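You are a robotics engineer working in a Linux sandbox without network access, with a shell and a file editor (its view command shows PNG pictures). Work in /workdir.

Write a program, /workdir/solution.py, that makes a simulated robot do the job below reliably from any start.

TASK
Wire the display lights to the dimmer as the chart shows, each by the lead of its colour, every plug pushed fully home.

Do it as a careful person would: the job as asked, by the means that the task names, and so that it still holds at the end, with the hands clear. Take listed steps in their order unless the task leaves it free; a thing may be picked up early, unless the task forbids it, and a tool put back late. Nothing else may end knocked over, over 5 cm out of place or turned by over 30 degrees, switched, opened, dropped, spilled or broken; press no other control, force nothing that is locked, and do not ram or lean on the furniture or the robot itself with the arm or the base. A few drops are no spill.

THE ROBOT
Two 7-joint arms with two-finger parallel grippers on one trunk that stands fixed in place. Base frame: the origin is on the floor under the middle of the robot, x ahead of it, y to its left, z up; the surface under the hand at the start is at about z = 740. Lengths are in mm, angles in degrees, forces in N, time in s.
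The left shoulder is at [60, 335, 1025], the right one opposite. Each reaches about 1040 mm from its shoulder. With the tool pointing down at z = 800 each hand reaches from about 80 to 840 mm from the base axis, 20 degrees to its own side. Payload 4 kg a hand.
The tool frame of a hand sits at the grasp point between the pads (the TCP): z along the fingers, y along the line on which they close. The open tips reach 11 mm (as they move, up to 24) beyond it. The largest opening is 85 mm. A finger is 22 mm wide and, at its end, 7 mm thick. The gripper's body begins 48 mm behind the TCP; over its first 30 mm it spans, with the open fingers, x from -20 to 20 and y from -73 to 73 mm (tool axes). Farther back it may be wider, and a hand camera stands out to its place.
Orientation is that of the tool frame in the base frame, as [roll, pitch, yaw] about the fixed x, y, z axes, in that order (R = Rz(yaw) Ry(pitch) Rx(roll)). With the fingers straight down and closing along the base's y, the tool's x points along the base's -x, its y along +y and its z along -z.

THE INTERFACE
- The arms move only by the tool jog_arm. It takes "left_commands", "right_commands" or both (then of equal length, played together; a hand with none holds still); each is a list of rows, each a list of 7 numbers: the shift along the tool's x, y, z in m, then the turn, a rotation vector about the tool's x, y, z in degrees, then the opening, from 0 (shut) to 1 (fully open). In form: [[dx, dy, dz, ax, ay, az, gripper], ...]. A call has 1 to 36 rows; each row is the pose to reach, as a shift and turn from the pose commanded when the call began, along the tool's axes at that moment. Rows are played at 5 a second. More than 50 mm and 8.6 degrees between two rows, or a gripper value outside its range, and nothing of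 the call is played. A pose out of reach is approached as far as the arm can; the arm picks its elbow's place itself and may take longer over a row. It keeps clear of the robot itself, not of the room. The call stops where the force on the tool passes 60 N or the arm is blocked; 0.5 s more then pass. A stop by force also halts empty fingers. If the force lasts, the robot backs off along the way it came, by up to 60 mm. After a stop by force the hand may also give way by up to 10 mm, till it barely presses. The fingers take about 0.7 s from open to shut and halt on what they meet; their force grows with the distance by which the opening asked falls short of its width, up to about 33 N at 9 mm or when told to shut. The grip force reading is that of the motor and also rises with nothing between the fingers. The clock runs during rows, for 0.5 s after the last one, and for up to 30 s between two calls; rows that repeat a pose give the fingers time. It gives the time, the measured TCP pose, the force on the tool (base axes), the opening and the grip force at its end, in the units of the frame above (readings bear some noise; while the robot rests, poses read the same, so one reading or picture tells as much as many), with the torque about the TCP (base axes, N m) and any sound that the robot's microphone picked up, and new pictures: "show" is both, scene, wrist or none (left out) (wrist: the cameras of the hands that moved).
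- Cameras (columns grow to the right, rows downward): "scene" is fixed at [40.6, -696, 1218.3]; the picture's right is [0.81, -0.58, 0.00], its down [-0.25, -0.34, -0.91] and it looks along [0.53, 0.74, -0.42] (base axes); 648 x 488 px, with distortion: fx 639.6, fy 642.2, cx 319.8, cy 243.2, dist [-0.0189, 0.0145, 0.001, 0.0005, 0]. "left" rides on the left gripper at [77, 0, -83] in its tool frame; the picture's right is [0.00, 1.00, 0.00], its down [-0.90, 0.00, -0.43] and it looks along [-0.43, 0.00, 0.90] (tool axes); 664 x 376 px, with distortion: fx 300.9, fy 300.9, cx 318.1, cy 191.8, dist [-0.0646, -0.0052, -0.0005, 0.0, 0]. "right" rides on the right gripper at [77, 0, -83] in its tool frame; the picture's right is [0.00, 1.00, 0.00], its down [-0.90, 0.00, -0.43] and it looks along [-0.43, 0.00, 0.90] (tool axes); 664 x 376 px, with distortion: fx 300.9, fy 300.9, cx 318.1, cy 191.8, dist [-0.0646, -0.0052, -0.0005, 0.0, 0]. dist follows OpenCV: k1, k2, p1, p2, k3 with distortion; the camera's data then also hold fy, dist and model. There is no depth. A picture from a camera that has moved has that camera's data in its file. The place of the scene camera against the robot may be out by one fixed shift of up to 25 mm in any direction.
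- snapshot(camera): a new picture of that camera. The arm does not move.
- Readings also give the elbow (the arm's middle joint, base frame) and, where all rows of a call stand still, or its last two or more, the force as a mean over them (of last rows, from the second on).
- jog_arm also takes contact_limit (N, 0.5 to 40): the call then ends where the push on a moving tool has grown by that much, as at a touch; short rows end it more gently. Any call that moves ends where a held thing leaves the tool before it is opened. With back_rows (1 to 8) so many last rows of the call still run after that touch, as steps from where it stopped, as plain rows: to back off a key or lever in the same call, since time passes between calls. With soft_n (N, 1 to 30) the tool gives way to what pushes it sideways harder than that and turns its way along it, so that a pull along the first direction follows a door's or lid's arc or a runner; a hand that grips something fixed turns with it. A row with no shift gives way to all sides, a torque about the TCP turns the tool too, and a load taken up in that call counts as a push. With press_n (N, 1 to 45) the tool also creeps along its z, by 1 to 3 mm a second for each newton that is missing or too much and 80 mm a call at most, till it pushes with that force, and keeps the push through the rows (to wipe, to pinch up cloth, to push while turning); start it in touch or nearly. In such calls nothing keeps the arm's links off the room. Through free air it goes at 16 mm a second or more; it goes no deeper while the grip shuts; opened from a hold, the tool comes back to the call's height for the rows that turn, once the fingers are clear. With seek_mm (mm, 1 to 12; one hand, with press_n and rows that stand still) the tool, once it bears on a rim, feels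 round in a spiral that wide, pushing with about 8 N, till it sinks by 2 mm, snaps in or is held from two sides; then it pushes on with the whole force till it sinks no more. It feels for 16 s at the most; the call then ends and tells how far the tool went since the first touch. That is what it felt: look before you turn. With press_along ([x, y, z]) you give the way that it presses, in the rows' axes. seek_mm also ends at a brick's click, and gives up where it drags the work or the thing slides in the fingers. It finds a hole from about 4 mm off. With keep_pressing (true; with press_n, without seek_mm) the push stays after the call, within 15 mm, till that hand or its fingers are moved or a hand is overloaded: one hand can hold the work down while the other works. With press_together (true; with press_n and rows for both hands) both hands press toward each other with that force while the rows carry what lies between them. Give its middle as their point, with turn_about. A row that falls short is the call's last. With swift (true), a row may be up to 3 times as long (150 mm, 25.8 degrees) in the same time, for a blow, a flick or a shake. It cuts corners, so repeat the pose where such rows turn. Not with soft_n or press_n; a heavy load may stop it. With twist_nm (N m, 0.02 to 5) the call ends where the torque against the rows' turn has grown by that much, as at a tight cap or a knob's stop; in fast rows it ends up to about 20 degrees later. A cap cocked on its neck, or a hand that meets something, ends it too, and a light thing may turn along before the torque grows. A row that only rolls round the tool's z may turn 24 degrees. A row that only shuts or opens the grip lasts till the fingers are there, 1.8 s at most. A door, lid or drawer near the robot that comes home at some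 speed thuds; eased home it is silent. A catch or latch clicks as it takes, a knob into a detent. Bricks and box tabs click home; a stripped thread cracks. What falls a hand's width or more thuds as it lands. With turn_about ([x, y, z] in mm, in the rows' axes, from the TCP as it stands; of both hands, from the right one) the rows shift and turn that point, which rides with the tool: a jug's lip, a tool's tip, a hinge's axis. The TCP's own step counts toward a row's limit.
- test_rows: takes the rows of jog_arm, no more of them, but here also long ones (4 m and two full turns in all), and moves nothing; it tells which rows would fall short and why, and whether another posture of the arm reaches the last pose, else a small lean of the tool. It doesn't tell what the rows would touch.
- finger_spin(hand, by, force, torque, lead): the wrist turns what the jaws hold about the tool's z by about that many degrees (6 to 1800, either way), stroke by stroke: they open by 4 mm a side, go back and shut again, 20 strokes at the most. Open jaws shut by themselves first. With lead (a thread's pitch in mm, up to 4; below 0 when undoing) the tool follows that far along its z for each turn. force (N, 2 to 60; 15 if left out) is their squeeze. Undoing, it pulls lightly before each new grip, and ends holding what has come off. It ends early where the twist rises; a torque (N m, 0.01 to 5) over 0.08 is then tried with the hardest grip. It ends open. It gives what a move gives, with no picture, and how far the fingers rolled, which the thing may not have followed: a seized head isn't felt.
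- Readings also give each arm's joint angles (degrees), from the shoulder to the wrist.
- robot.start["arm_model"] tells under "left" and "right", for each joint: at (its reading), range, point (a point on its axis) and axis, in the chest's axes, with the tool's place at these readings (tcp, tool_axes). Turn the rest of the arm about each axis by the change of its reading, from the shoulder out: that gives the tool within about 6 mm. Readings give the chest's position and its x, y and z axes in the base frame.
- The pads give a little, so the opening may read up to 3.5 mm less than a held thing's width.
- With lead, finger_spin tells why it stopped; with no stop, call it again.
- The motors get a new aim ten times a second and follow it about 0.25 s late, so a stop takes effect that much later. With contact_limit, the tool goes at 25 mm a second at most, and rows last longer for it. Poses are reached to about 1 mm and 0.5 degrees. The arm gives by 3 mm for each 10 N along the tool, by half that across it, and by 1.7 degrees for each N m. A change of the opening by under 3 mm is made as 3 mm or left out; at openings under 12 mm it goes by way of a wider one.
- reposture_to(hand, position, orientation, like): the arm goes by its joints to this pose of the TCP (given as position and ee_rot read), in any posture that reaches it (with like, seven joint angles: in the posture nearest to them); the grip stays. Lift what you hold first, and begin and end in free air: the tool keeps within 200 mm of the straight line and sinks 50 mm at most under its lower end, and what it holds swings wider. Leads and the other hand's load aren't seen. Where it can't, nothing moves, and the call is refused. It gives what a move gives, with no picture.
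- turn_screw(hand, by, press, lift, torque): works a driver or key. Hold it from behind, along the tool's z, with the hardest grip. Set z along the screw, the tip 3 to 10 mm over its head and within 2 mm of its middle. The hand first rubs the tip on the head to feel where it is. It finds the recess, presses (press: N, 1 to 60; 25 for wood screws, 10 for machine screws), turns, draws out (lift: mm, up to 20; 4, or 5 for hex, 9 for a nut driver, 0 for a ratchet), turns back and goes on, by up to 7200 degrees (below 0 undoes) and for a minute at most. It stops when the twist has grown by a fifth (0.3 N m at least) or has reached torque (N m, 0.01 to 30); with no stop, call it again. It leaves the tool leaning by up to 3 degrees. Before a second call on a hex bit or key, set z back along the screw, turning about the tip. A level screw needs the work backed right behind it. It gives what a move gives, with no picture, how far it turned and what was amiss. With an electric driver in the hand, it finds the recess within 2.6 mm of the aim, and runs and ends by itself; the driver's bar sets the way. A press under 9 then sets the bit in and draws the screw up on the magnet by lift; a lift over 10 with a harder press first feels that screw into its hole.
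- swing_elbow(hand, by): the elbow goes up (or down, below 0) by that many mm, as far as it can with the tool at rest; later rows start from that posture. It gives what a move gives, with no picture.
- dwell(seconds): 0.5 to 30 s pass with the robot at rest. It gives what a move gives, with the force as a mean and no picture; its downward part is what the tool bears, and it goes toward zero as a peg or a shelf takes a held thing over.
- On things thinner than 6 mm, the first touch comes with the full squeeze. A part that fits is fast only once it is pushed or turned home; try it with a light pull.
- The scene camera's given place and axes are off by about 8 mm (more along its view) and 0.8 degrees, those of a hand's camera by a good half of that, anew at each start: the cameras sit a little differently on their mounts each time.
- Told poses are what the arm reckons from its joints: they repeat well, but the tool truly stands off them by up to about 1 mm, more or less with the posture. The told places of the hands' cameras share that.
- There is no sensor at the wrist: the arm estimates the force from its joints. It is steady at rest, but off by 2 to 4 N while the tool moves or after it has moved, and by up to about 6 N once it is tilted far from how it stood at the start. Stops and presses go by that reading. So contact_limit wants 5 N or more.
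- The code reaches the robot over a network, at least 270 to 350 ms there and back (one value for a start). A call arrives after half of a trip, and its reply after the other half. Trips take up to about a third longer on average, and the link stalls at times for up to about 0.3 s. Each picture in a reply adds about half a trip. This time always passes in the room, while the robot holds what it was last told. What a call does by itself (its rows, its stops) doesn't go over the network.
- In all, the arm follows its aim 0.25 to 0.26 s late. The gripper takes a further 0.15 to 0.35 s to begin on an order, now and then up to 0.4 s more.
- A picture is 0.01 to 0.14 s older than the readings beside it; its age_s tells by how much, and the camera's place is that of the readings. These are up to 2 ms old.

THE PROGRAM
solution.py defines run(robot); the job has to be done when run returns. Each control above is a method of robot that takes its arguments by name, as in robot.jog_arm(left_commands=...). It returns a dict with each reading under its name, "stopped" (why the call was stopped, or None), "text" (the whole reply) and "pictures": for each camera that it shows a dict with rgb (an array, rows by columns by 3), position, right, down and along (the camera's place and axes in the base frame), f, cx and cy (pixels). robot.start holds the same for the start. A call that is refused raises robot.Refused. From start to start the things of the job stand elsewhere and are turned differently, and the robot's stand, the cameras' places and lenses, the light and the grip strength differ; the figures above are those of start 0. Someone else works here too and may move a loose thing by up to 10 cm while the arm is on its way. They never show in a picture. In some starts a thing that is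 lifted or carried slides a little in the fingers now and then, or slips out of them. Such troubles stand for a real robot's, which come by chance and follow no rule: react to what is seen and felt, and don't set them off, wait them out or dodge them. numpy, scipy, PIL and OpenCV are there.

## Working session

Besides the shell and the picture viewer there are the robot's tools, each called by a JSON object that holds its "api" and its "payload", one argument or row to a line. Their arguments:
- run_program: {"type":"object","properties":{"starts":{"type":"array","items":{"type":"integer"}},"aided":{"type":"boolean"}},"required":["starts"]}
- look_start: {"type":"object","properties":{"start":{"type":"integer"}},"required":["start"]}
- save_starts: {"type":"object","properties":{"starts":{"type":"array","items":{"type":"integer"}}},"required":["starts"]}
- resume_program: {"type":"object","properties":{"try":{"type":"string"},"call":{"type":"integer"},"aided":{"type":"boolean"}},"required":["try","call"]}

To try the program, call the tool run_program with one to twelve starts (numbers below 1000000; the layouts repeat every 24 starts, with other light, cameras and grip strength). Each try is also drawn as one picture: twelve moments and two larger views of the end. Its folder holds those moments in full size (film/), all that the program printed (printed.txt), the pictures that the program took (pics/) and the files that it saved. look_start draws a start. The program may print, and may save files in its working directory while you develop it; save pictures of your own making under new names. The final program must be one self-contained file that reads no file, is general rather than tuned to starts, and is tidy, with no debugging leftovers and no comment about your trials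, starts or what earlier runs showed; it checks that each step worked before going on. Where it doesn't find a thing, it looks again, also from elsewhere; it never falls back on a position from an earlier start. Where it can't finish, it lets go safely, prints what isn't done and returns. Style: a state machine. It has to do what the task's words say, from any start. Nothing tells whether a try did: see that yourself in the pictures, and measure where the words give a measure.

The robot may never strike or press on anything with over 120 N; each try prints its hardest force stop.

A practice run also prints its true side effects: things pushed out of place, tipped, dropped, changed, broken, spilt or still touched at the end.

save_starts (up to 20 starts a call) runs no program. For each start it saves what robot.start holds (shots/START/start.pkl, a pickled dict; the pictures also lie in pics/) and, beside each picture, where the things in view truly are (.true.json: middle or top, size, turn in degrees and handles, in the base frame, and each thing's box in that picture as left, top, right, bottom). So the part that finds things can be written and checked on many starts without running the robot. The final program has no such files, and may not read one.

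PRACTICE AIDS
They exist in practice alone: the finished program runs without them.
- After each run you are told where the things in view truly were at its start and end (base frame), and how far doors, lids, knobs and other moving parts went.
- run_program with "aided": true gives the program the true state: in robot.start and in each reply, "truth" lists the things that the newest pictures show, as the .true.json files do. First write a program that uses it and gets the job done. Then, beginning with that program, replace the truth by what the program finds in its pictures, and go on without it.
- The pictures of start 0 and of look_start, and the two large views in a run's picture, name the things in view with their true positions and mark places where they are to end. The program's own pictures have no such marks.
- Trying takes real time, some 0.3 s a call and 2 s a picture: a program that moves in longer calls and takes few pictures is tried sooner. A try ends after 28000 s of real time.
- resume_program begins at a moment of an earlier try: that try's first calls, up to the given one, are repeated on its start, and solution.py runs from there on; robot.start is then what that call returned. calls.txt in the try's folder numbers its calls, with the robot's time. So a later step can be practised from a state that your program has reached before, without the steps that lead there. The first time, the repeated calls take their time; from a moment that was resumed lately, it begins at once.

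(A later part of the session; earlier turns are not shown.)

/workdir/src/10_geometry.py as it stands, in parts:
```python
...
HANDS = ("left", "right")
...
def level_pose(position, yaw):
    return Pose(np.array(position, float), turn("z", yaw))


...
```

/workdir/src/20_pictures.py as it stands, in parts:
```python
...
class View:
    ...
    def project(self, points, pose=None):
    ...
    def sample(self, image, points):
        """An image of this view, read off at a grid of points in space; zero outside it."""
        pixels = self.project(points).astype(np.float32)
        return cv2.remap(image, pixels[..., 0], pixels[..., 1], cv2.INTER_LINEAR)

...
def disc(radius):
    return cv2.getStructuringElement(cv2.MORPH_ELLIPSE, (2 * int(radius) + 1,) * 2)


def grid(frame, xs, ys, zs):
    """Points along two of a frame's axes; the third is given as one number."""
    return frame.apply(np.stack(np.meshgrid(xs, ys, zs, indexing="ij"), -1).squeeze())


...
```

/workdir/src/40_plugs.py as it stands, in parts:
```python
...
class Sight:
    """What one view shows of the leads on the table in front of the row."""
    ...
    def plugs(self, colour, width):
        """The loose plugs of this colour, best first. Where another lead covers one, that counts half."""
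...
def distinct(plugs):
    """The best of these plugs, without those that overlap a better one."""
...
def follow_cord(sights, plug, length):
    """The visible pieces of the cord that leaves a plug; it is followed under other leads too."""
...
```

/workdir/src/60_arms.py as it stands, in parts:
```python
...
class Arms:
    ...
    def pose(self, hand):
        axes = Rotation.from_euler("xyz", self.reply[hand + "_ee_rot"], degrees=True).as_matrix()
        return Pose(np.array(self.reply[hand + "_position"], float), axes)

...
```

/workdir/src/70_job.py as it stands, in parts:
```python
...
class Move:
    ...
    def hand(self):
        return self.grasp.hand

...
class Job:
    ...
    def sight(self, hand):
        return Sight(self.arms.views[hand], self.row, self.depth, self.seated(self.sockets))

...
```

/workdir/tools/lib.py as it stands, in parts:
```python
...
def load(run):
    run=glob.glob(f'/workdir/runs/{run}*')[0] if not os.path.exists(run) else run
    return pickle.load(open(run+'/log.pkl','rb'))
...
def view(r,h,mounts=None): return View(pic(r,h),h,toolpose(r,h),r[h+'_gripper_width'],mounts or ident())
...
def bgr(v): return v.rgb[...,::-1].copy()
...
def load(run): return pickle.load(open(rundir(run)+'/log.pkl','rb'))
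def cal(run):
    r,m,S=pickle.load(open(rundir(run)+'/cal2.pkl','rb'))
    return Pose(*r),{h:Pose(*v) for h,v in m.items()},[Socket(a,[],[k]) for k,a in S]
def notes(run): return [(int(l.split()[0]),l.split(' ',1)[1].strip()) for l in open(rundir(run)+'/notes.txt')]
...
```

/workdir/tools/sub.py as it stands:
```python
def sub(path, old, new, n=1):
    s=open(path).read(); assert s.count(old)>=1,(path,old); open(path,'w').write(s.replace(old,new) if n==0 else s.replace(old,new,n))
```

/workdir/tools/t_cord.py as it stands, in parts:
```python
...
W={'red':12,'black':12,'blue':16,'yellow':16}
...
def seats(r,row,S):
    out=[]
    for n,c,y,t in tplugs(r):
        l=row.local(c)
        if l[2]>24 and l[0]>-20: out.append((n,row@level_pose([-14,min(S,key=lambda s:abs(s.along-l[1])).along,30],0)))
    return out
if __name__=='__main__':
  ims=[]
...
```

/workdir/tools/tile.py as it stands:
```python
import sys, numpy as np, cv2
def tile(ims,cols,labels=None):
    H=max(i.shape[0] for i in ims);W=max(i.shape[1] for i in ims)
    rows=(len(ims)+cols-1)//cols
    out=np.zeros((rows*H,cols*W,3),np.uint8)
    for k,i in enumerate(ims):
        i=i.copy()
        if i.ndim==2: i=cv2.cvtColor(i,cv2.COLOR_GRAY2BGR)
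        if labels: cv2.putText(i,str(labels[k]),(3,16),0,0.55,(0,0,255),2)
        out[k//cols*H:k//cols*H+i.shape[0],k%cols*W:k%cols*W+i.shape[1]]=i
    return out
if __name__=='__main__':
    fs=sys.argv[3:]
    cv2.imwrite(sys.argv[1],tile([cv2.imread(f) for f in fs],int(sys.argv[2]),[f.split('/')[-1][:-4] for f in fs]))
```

View /workdir/view/a.png

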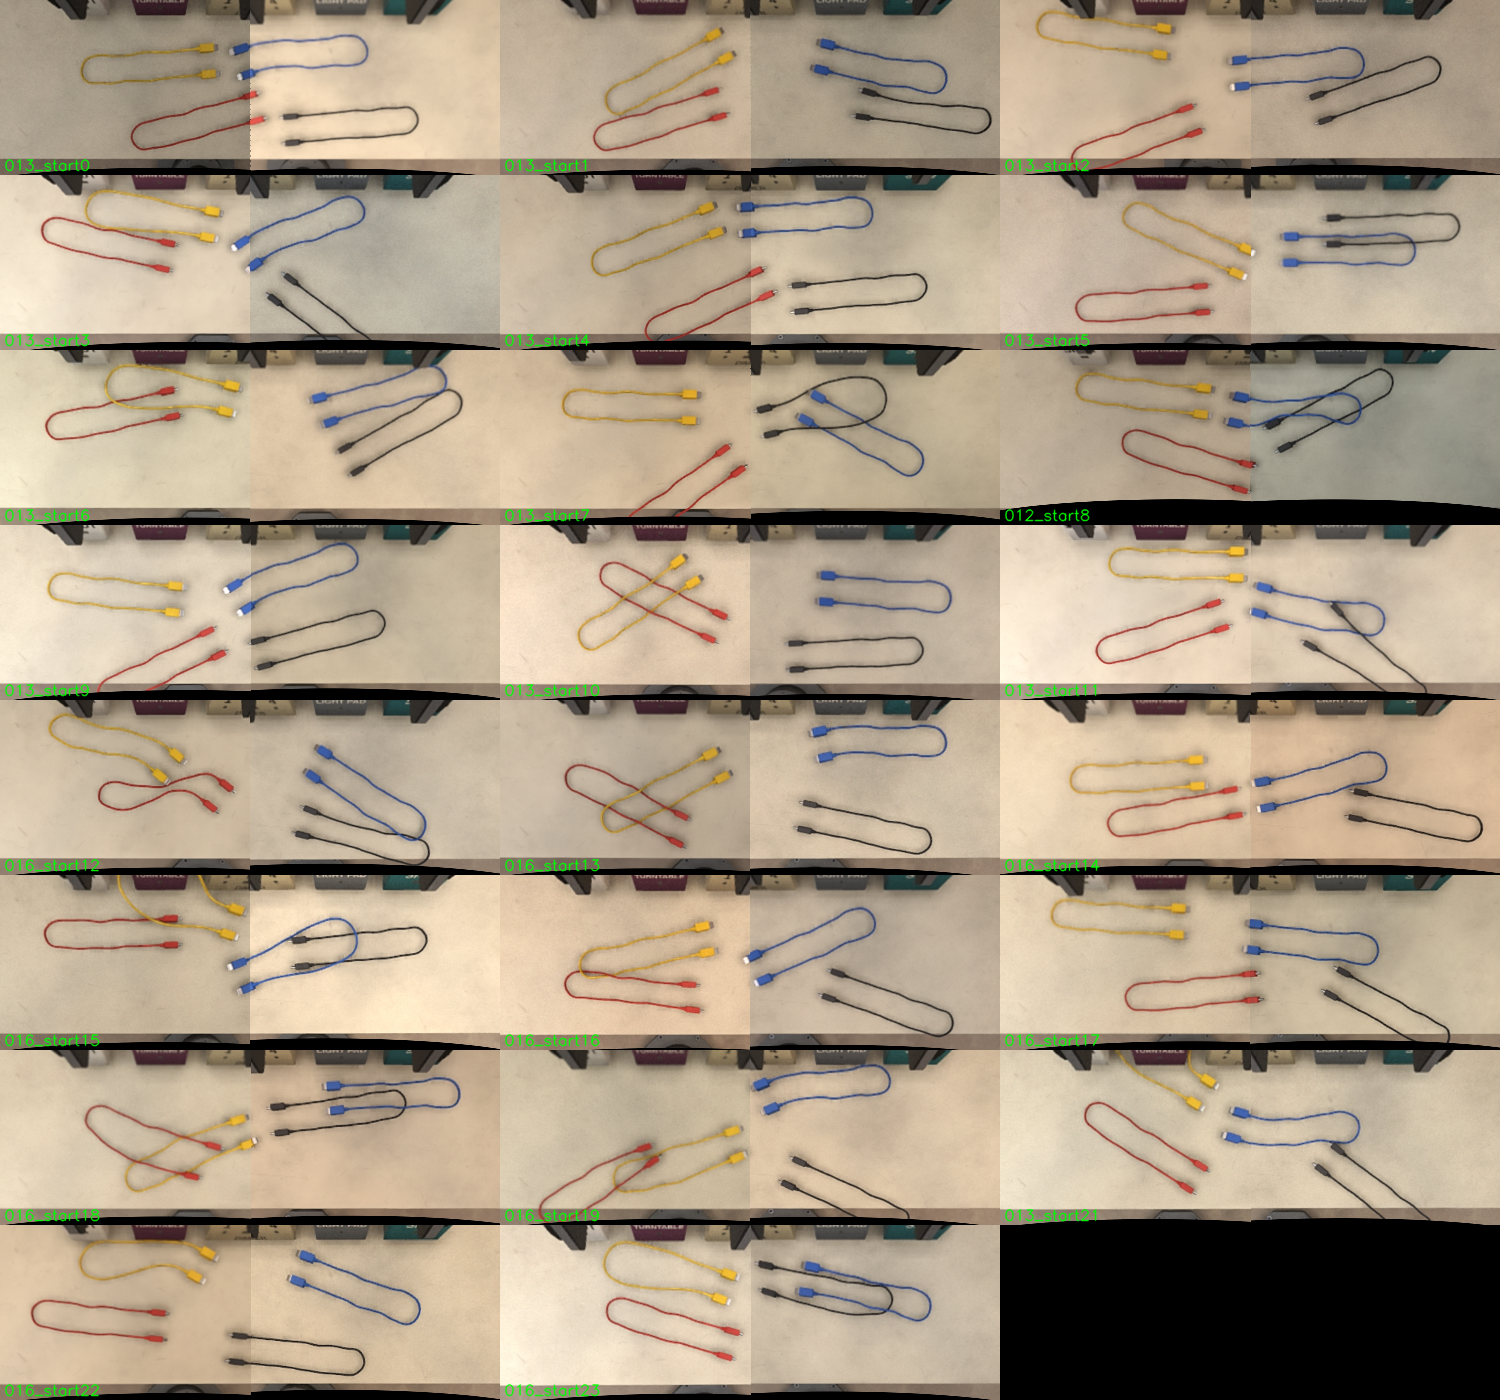

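```bash
cd /workdir && cat > tools/t_over.py <<'EOF'
from lib import *
from t_cord import seats
def strokes(length):
    out=[]
    for a in np.radians(np.arange(0,180,15)):
        k=np.zeros((2*length+1,)*2,np.uint8); d=np.round(length*np.array([np.cos(a),np.sin(a)])).astype(int)
        cv2.line(k,tuple((length-d).tolist()),tuple((length+d).tolist()),1); out.append(k)
    return out
def over(sight):
    names=list(sight.shares); st=np.array([sight.shares[c] for c in names]); best=st.argmax(0)
    masks={c:((best==k)&(st[k]>0.45)).astype(np.uint8) for k,c in enumerate(names)}
    for c in names:
        n,lab,stats,_=cv2.connectedComponentsWithStats(masks[c])
        masks[c]=(masks[c]*(np.maximum(stats[:,2],stats[:,3])>=16)[lab]).astype(np.uint8)
    res={}
    for a in names:
        br=np.max([cv2.morphologyEx(masks[a],cv2.MORPH_CLOSE,k) for k in strokes(9)],0)
        for b in names:
            if a!=b: res[b,a]=(br&masks[b])>0
    return res,masks
if __name__=='__main__':
  ims=[]
  for arg in sys.argv[1:]:
    run,ks=arg.split(':'); L=load(run); row,m,S=cal(run); N=notes(run); sv=[k for k,t in N if t.startswith('plugs')]
    for k in [sv[i] for i in eval(ks+',')]:
        st=seats(L[k],row,S)
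        for h in HANDS:
            s=Sight(view(L[k],h,m),row,287,[p for _,p in st]); res,masks=over(s)
            for (b,a),mk in res.items():
                n,lab,stats,cen=cv2.connectedComponentsWithStats(cv2.dilate(mk.astype(np.uint8),disc(3)))
                for i in range(1,n):
                    x,y=np.round(cen[i]).astype(int); im=cv2.copyMakeBorder(bgr(s.view),30,30,30,30,0)[y+8:y+52,x+8:x+52]
                    im=cv2.resize(im,None,fx=2.6,fy=2.6,interpolation=cv2.INTER_CUBIC)
                    cv2.putText(im,'%s>%s %d'%(b[:3],a[:3],(mk&(lab==i)).sum()),(2,12),0,0.42,(0,255,0),1,cv2.LINE_AA)
                    cv2.putText(im,'%s %s'%(run[9:],h[0]),(2,110),0,0.42,(0,255,0),1,cv2.LINE_AA); ims.append(im)
  print(len(ims)); cv2.imwrite('view/a.png',tile(ims[:130],13))
EOF
cd tools && cd .. && python tools/t_over.py 013_start1:0 013_start2:0 013_start3:0 013_start5:0 013_start6:0 013_start7:0 012_start8:0 013_start10:0 013_start11:0 016_start12:0 016_start13:0 016_start14:0 016_start15:0 016_start16:0 016_start17:0 016_start18:0 016_start19:0 013_start21:0 016_start23:0 016_start22:0 013_start0:0
```

```text
87
```

View /workdir/view/a.png

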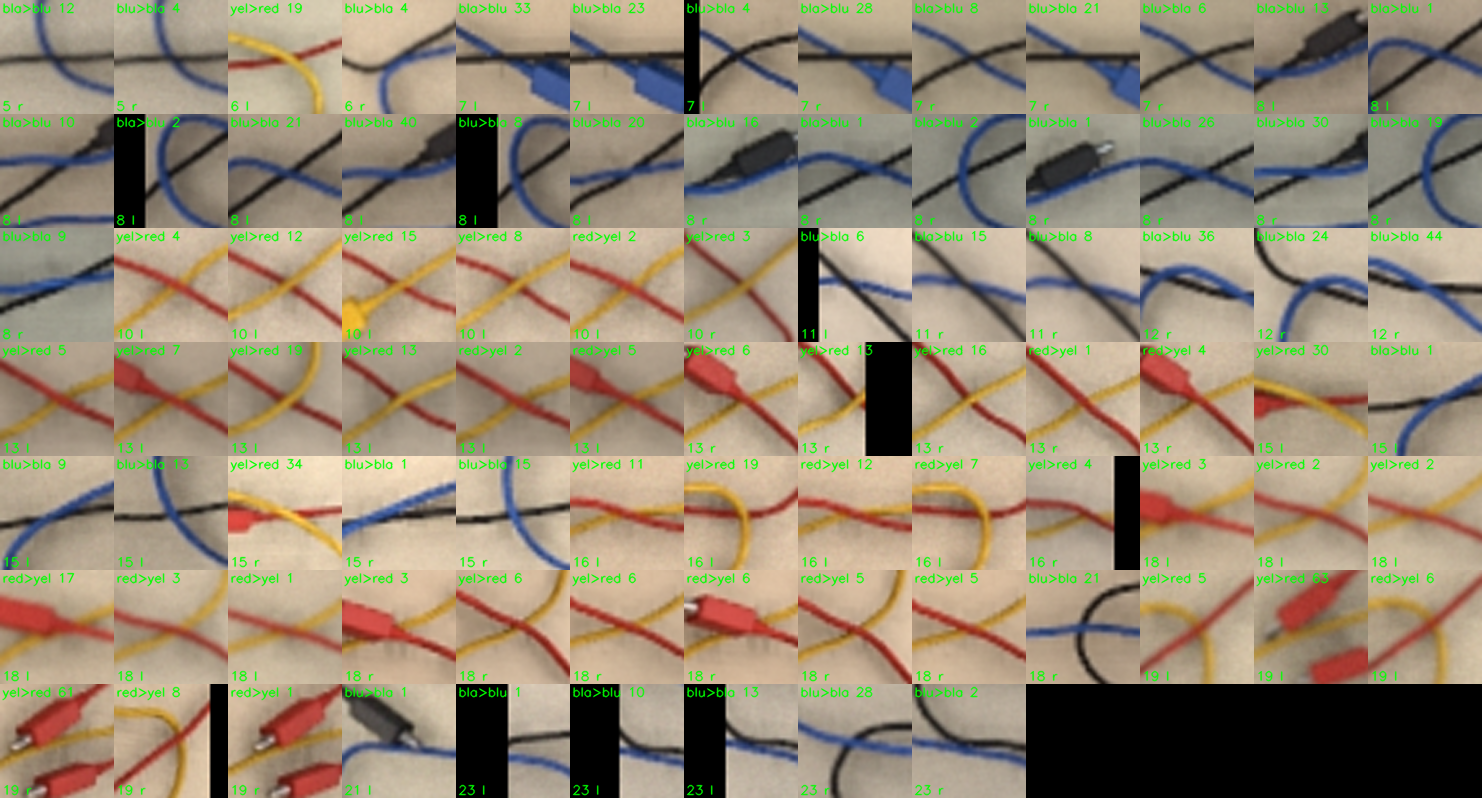

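```bash
cd /workdir && python - <<'EOF'
exec(open('tools/sub.py').read())
s=open('tools/t_over.py').read()
a=s.index('def over'); b=s.index("if __name__")
s=s[:a]+'''def over(sight):
    names=list(sight.shares)
    lack=1.0-sight.view.balanced
    tones=np.array([np.median(lack[sight.shares[c]>0.9],0) if (sight.shares[c]>0.9).sum()>20 else -np.ones(3) for c in names])
    best=(lack@(tones/np.linalg.norm(tones,axis=1)[:,None]).T).argmax(2)
    anyl=(sight.clutter>0.45)
    masks={c:((best==k)&anyl).astype(np.uint8) for k,c in enumerate(names)}
    for c in names:
        n,lab,stats,_=cv2.connectedComponentsWithStats(masks[c]&cv2.dilate((sight.shares[c]>0.7).astype(np.uint8),disc(2)))
        masks[c]=(masks[c]*((np.maximum(stats[:,2],stats[:,3])>=12)&(np.arange(n)>0))[lab]).astype(np.uint8)
    res={}
    for a in names:
        br=np.max([cv2.morphologyEx(masks[a],cv2.MORPH_CLOSE,k)&cv2.morphologyEx(anyl.astype(np.uint8),cv2.MORPH_OPEN,k) for k in strokes(8)],0)
        for b in names:
            if a!=b: res[b,a]=(br&masks[b])>0
    return res,masks
'''+s[b:]
open('tools/t_over.py','w').write(s)
EOF
python tools/t_over.py 013_start1:0 013_start2:0 013_start3:0 013_start5:0 013_start6:0 013_start7:0 012_start8:0 013_start10:0 013_start11:0 016_start12:0 016_start13:0 016_start14:0 016_start15:0 016_start16:0 016_start17:0 016_start18:0 016_start19:0 013_start21:0 016_start23:0 016_start22:0 013_start0:0
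```

```text
38
```

View /workdir/view/a.png

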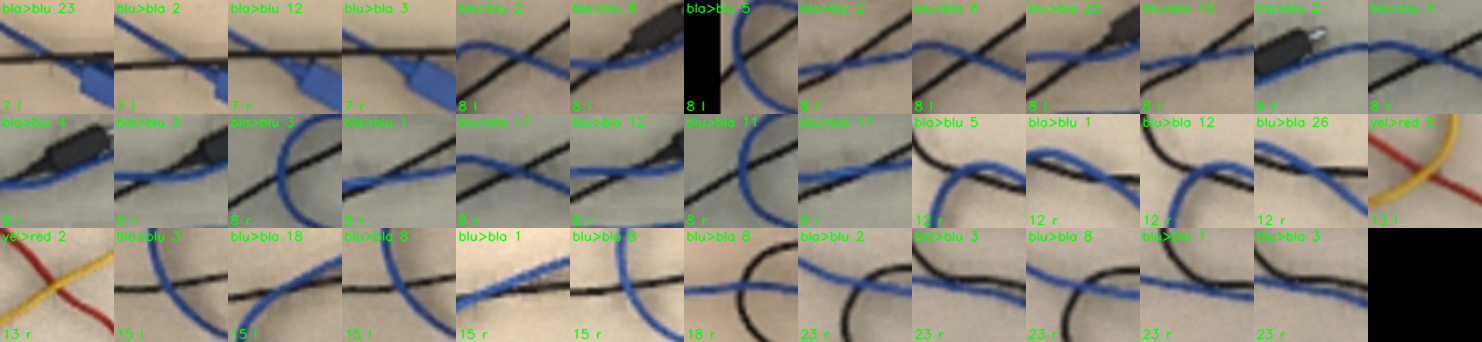

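```bash
cd /workdir && cat > tools/t_over.py <<'EOF'
from lib import *
from t_cord import seats, W
def owners(sight):
    names=list(sight.shares)
    lack=1.0-sight.view.balanced
    tones=np.array([np.median(lack[sight.shares[c]>0.8],0) if (sight.shares[c]>0.8).sum()>20 else -np.ones(3) for c in names])
    like=lack@(tones/np.linalg.norm(tones,axis=1)[:,None]).T
    return {c:((like.argmax(2)==k)&(like[...,k]>0.5*np.linalg.norm(tones[k]))).astype(np.float32) for k,c in enumerate(names)}
if __name__=='__main__':
  ims=[]
  for arg in sys.argv[1:]:
    run,ks=arg.split(':'); L=load(run); row,m,S=cal(run); N=notes(run); sv=[k for k,t in N if t.startswith('plugs')]
    for k in [sv[i] for i in eval(ks+',')]:
        st=seats(L[k],row,S)
        ss=[Sight(view(L[k],h,m),row,287,[p for _,p in st]) for h in HANDS]; own={s:owners(s) for s in ss}
        for c in W:
            mine=[p for n,p in st if n==c]
            found=distinct(p for s in ss for p in s.plugs(c,W[c]))[:2-len(mine)]
            for pl in found:
                q=[pl]+follow_cord(ss,pl,270 if not mine else 420); last=-99
                for a,b in zip(q,q[1:]):
                    s=min(ss,key=lambda s:np.linalg.norm(s.view.pose.p-b.pose.p))
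                    d=b.pose.p-a.pose.p; n=np.linalg.norm(d); fr=level_pose(b.pose.p,np.degrees(np.arctan2(d[1],d[0])))
                    pts=grid(fr,-np.arange(0,n,1.0),(-1.2,0,1.2),1.5)
                    me=s.view.sample(own[s][c],pts).max(1)
                    for o in W:
                        cnt=((s.view.sample(own[s][o],pts)[:,1]>0.6)&(me<0.4))
                        if o!=c and cnt.sum()>=1 and b.arc-last>15:
                            last=b.arc
                            x,y=np.round(s.view.project(pts[cnt][:,1].mean(0))).astype(int); im=cv2.copyMakeBorder(bgr(s.view),30,30,30,30,0)[y+8:y+52,x+8:x+52]
                            im=cv2.resize(im,None,fx=2.6,fy=2.6,interpolation=cv2.INTER_CUBIC)
                            cv2.putText(im,'%s>%s %d'%(o[:3],c[:3],cnt.sum()),(2,12),0,0.42,(0,255,0),1,cv2.LINE_AA)
                            cv2.putText(im,'%s %s %d'%(run[9:],s.view.hand[0],b.arc),(2,110),0,0.42,(0,255,0),1,cv2.LINE_AA); ims.append(im)
  print(len(ims)); cv2.imwrite('view/a.png',tile(ims[:130],13))
EOF
python tools/t_over.py 013_start1:0 013_start2:0 013_start3:0 013_start5:0 013_start6:0 013_start7:0 012_start8:0 013_start10:0 013_start11:0 016_start12:0 016_start13:0 016_start14:0 016_start15:0 016_start16:0 016_start17:0 016_start18:0 016_start19:0 013_start21:0 016_start23:0 016_start22:0 013_start0:0
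```

```text
176
```

View /workdir/view/a.png

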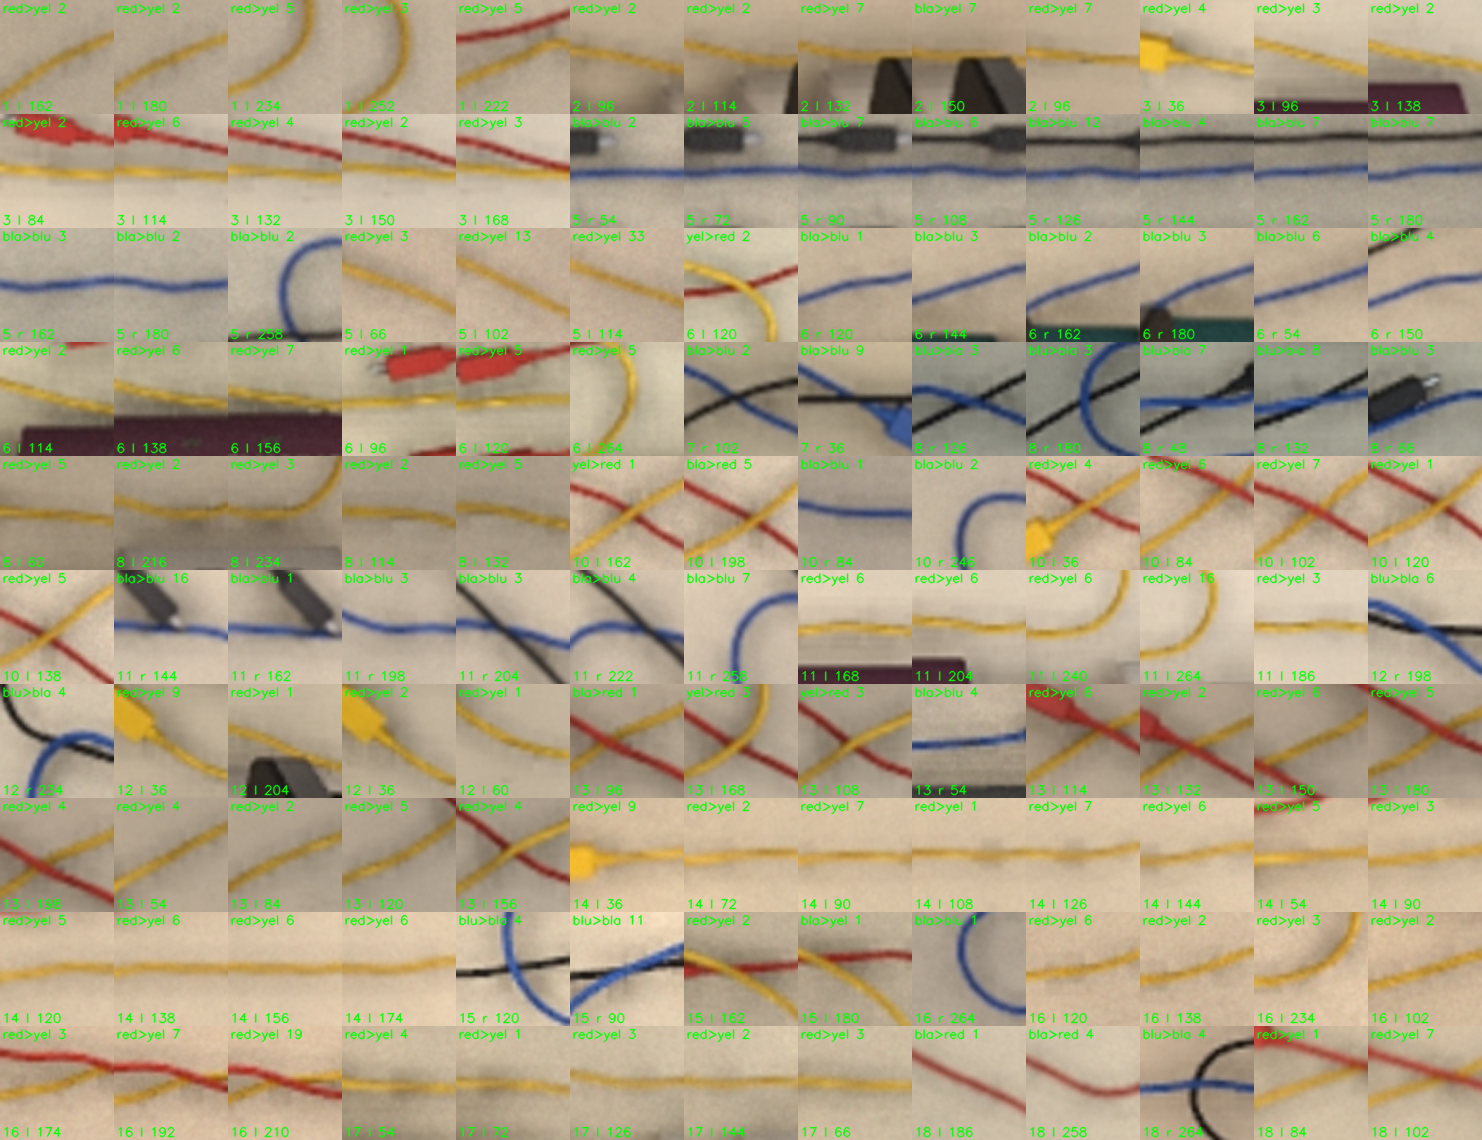

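```bash
cd /workdir && cat > tools/t_over.py <<'EOF'
from lib import *
from t_cord import seats, W
def course(pieces):
    arcs=[p.arc for p in pieces]
    return np.array([np.interp(np.arange(arcs[0],arcs[-1]),arcs,[p.pose.p[k] for p in pieces]) for k in range(3)]).T
def crossings(view,a,b):
    D=np.linalg.norm(a[:,None,:2]-b[:,:2],axis=2)
    for i,j in np.argwhere((D<1.0)&(D==ndimage.minimum_filter(D,31))):
        ta,tb=[view.sample(view.balanced,c[None,max(k-25,0):k+26])[0] for c,k in ((a,i),(b,j))]
        mid=view.sample(view.balanced,((a[i]+b[j])/2)[None,None])[0,0]
        da,db=[np.linalg.norm(np.median(t,0)-mid) for t in (ta,tb)]
        yield a[i],da,db
if __name__=='__main__':
  ims=[]
  for arg in sys.argv[1:]:
    run,ks=arg.split(':'); L=load(run); row,m,S=cal(run); N=notes(run); sv=[k for k,t in N if t.startswith('plugs')]
    for k in [sv[i] for i in eval(ks+',')]:
        st=seats(L[k],row,S)
        ss=[Sight(view(L[k],h,m),row,287,[p for _,p in st]) for h in HANDS]; C=[]
        for c in W:
            mine=[p for n,p in st if n==c]
            found=distinct(p for s in ss for p in s.plugs(c,W[c]))[:2-len(mine)]
            for pl in found:
                q=[pl]+follow_cord(ss,pl,275 if not mine else 420)
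                if len(q)>1: C.append((c,course(q)))
        for (ca,a),(cb,b) in itertools.combinations(C,2):
            if ca==cb: continue
            for s in ss:
              for p,da,db in crossings(s.view,a,b):
                if s is not min(ss,key=lambda s:np.linalg.norm(s.view.pose.p-p)): continue
                x,y=np.round(s.view.project(p)).astype(int); im=cv2.copyMakeBorder(bgr(s.view),30,30,30,30,0)[y+8:y+52,x+8:x+52]
                im=cv2.resize(im,None,fx=2.6,fy=2.6,interpolation=cv2.INTER_CUBIC)
                cv2.putText(im,'%s %.2f'%((ca if da<db else cb)[:4],min(da,db)/max(da,db)),(2,12),0,0.42,(0,255,0),1,cv2.LINE_AA)
                cv2.putText(im,'%s %s'%(run[9:],s.view.hand[0]),(2,110),0,0.42,(0,255,0),1,cv2.LINE_AA); ims.append(im)
  print(len(ims)); cv2.imwrite('view/a.png',tile(ims[:130],13))
EOF
python tools/t_over.py 013_start1:0 013_start2:0 013_start3:0 013_start5:0 013_start6:0 013_start7:0 012_start8:0 013_start10:0 013_start11:0 016_start12:0 016_start13:0 016_start14:0 016_start15:0 016_start16:0 016_start17:0 016_start18:0 016_start19:0 013_start21:0 016_start23:0 016_start22:0 013_start0:0
```

```text
29
```

View /workdir/view/a.png

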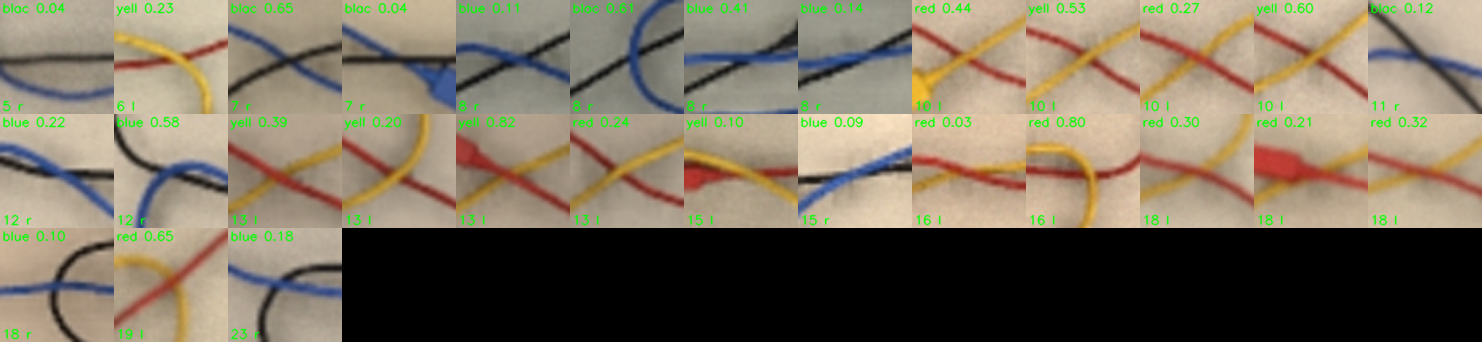

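```bash
cd /workdir && python - <<'EOF'
s=open('tools/t_over.py').read()
a=s.index('def crossings'); b=s.index("if __name__")
s=s[:a]+'''def broken(view,c,k):
    d=c[min(k+8,len(c)-1)]-c[max(k-8,0)]
    strip=view.sample(view.balanced,grid(level_pose(c[k],np.degrees(np.arctan2(d[1],d[0]))),np.arange(-12.,13),np.arange(-3,3.1,0.5),0.0))
    darkest=strip[np.arange(len(strip)),strip.sum(2).argmin(1)]
    line=view.sample(view.balanced,c[None,max(k-30,0):k+31])[0]
    own=np.median(line,0)
    return np.linalg.norm(strip-own,axis=2).min(1).max()
def crossings(view,a,b):
    D=np.linalg.norm(a[:,None,:2]-b[:,:2],axis=2)
    for i,j in np.argwhere((D<1.0)&(D==ndimage.minimum_filter(D,31))):
        yield a[i],broken(view,a,i),broken(view,b,j)
'''+s[b:]
open('tools/t_over.py','w').write(s)
EOF
python tools/t_over.py 013_start1:0 013_start2:0 013_start3:0 013_start5:0 013_start6:0 013_start7:0 012_start8:0 013_start10:0 013_start11:0 016_start12:0 016_start13:0 016_start14:0 016_start15:0 016_start16:0 016_start17:0 016_start18:0 016_start19:0 013_start21:0 016_start23:0 016_start22:0 013_start0:0; cp view/a.png view/c.png; sed -i 's/view.balanced/view.rgb.astype(np.float32)/g' tools/t_over.py; python tools/t_over.py 013_start1:0 013_start2:0 013_start3:0 013_start5:0 013_start6:0 013_start7:0 012_start8:0 013_start10:0 013_start11:0 016_start12:0 016_start13:0 016_start14:0 016_start15:0 016_start16:0 016_start17:0 016_start18:0 016_start19:0 013_start21:0 016_start23:0 016_start22:0 013_start0:0; python -c "
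import cv2,numpy as np
cv2.imwrite('view/a.png',np.vstack([cv2.imread('view/c.png'),cv2.imread('view/a.png')]))"
```

```text
29
29
```

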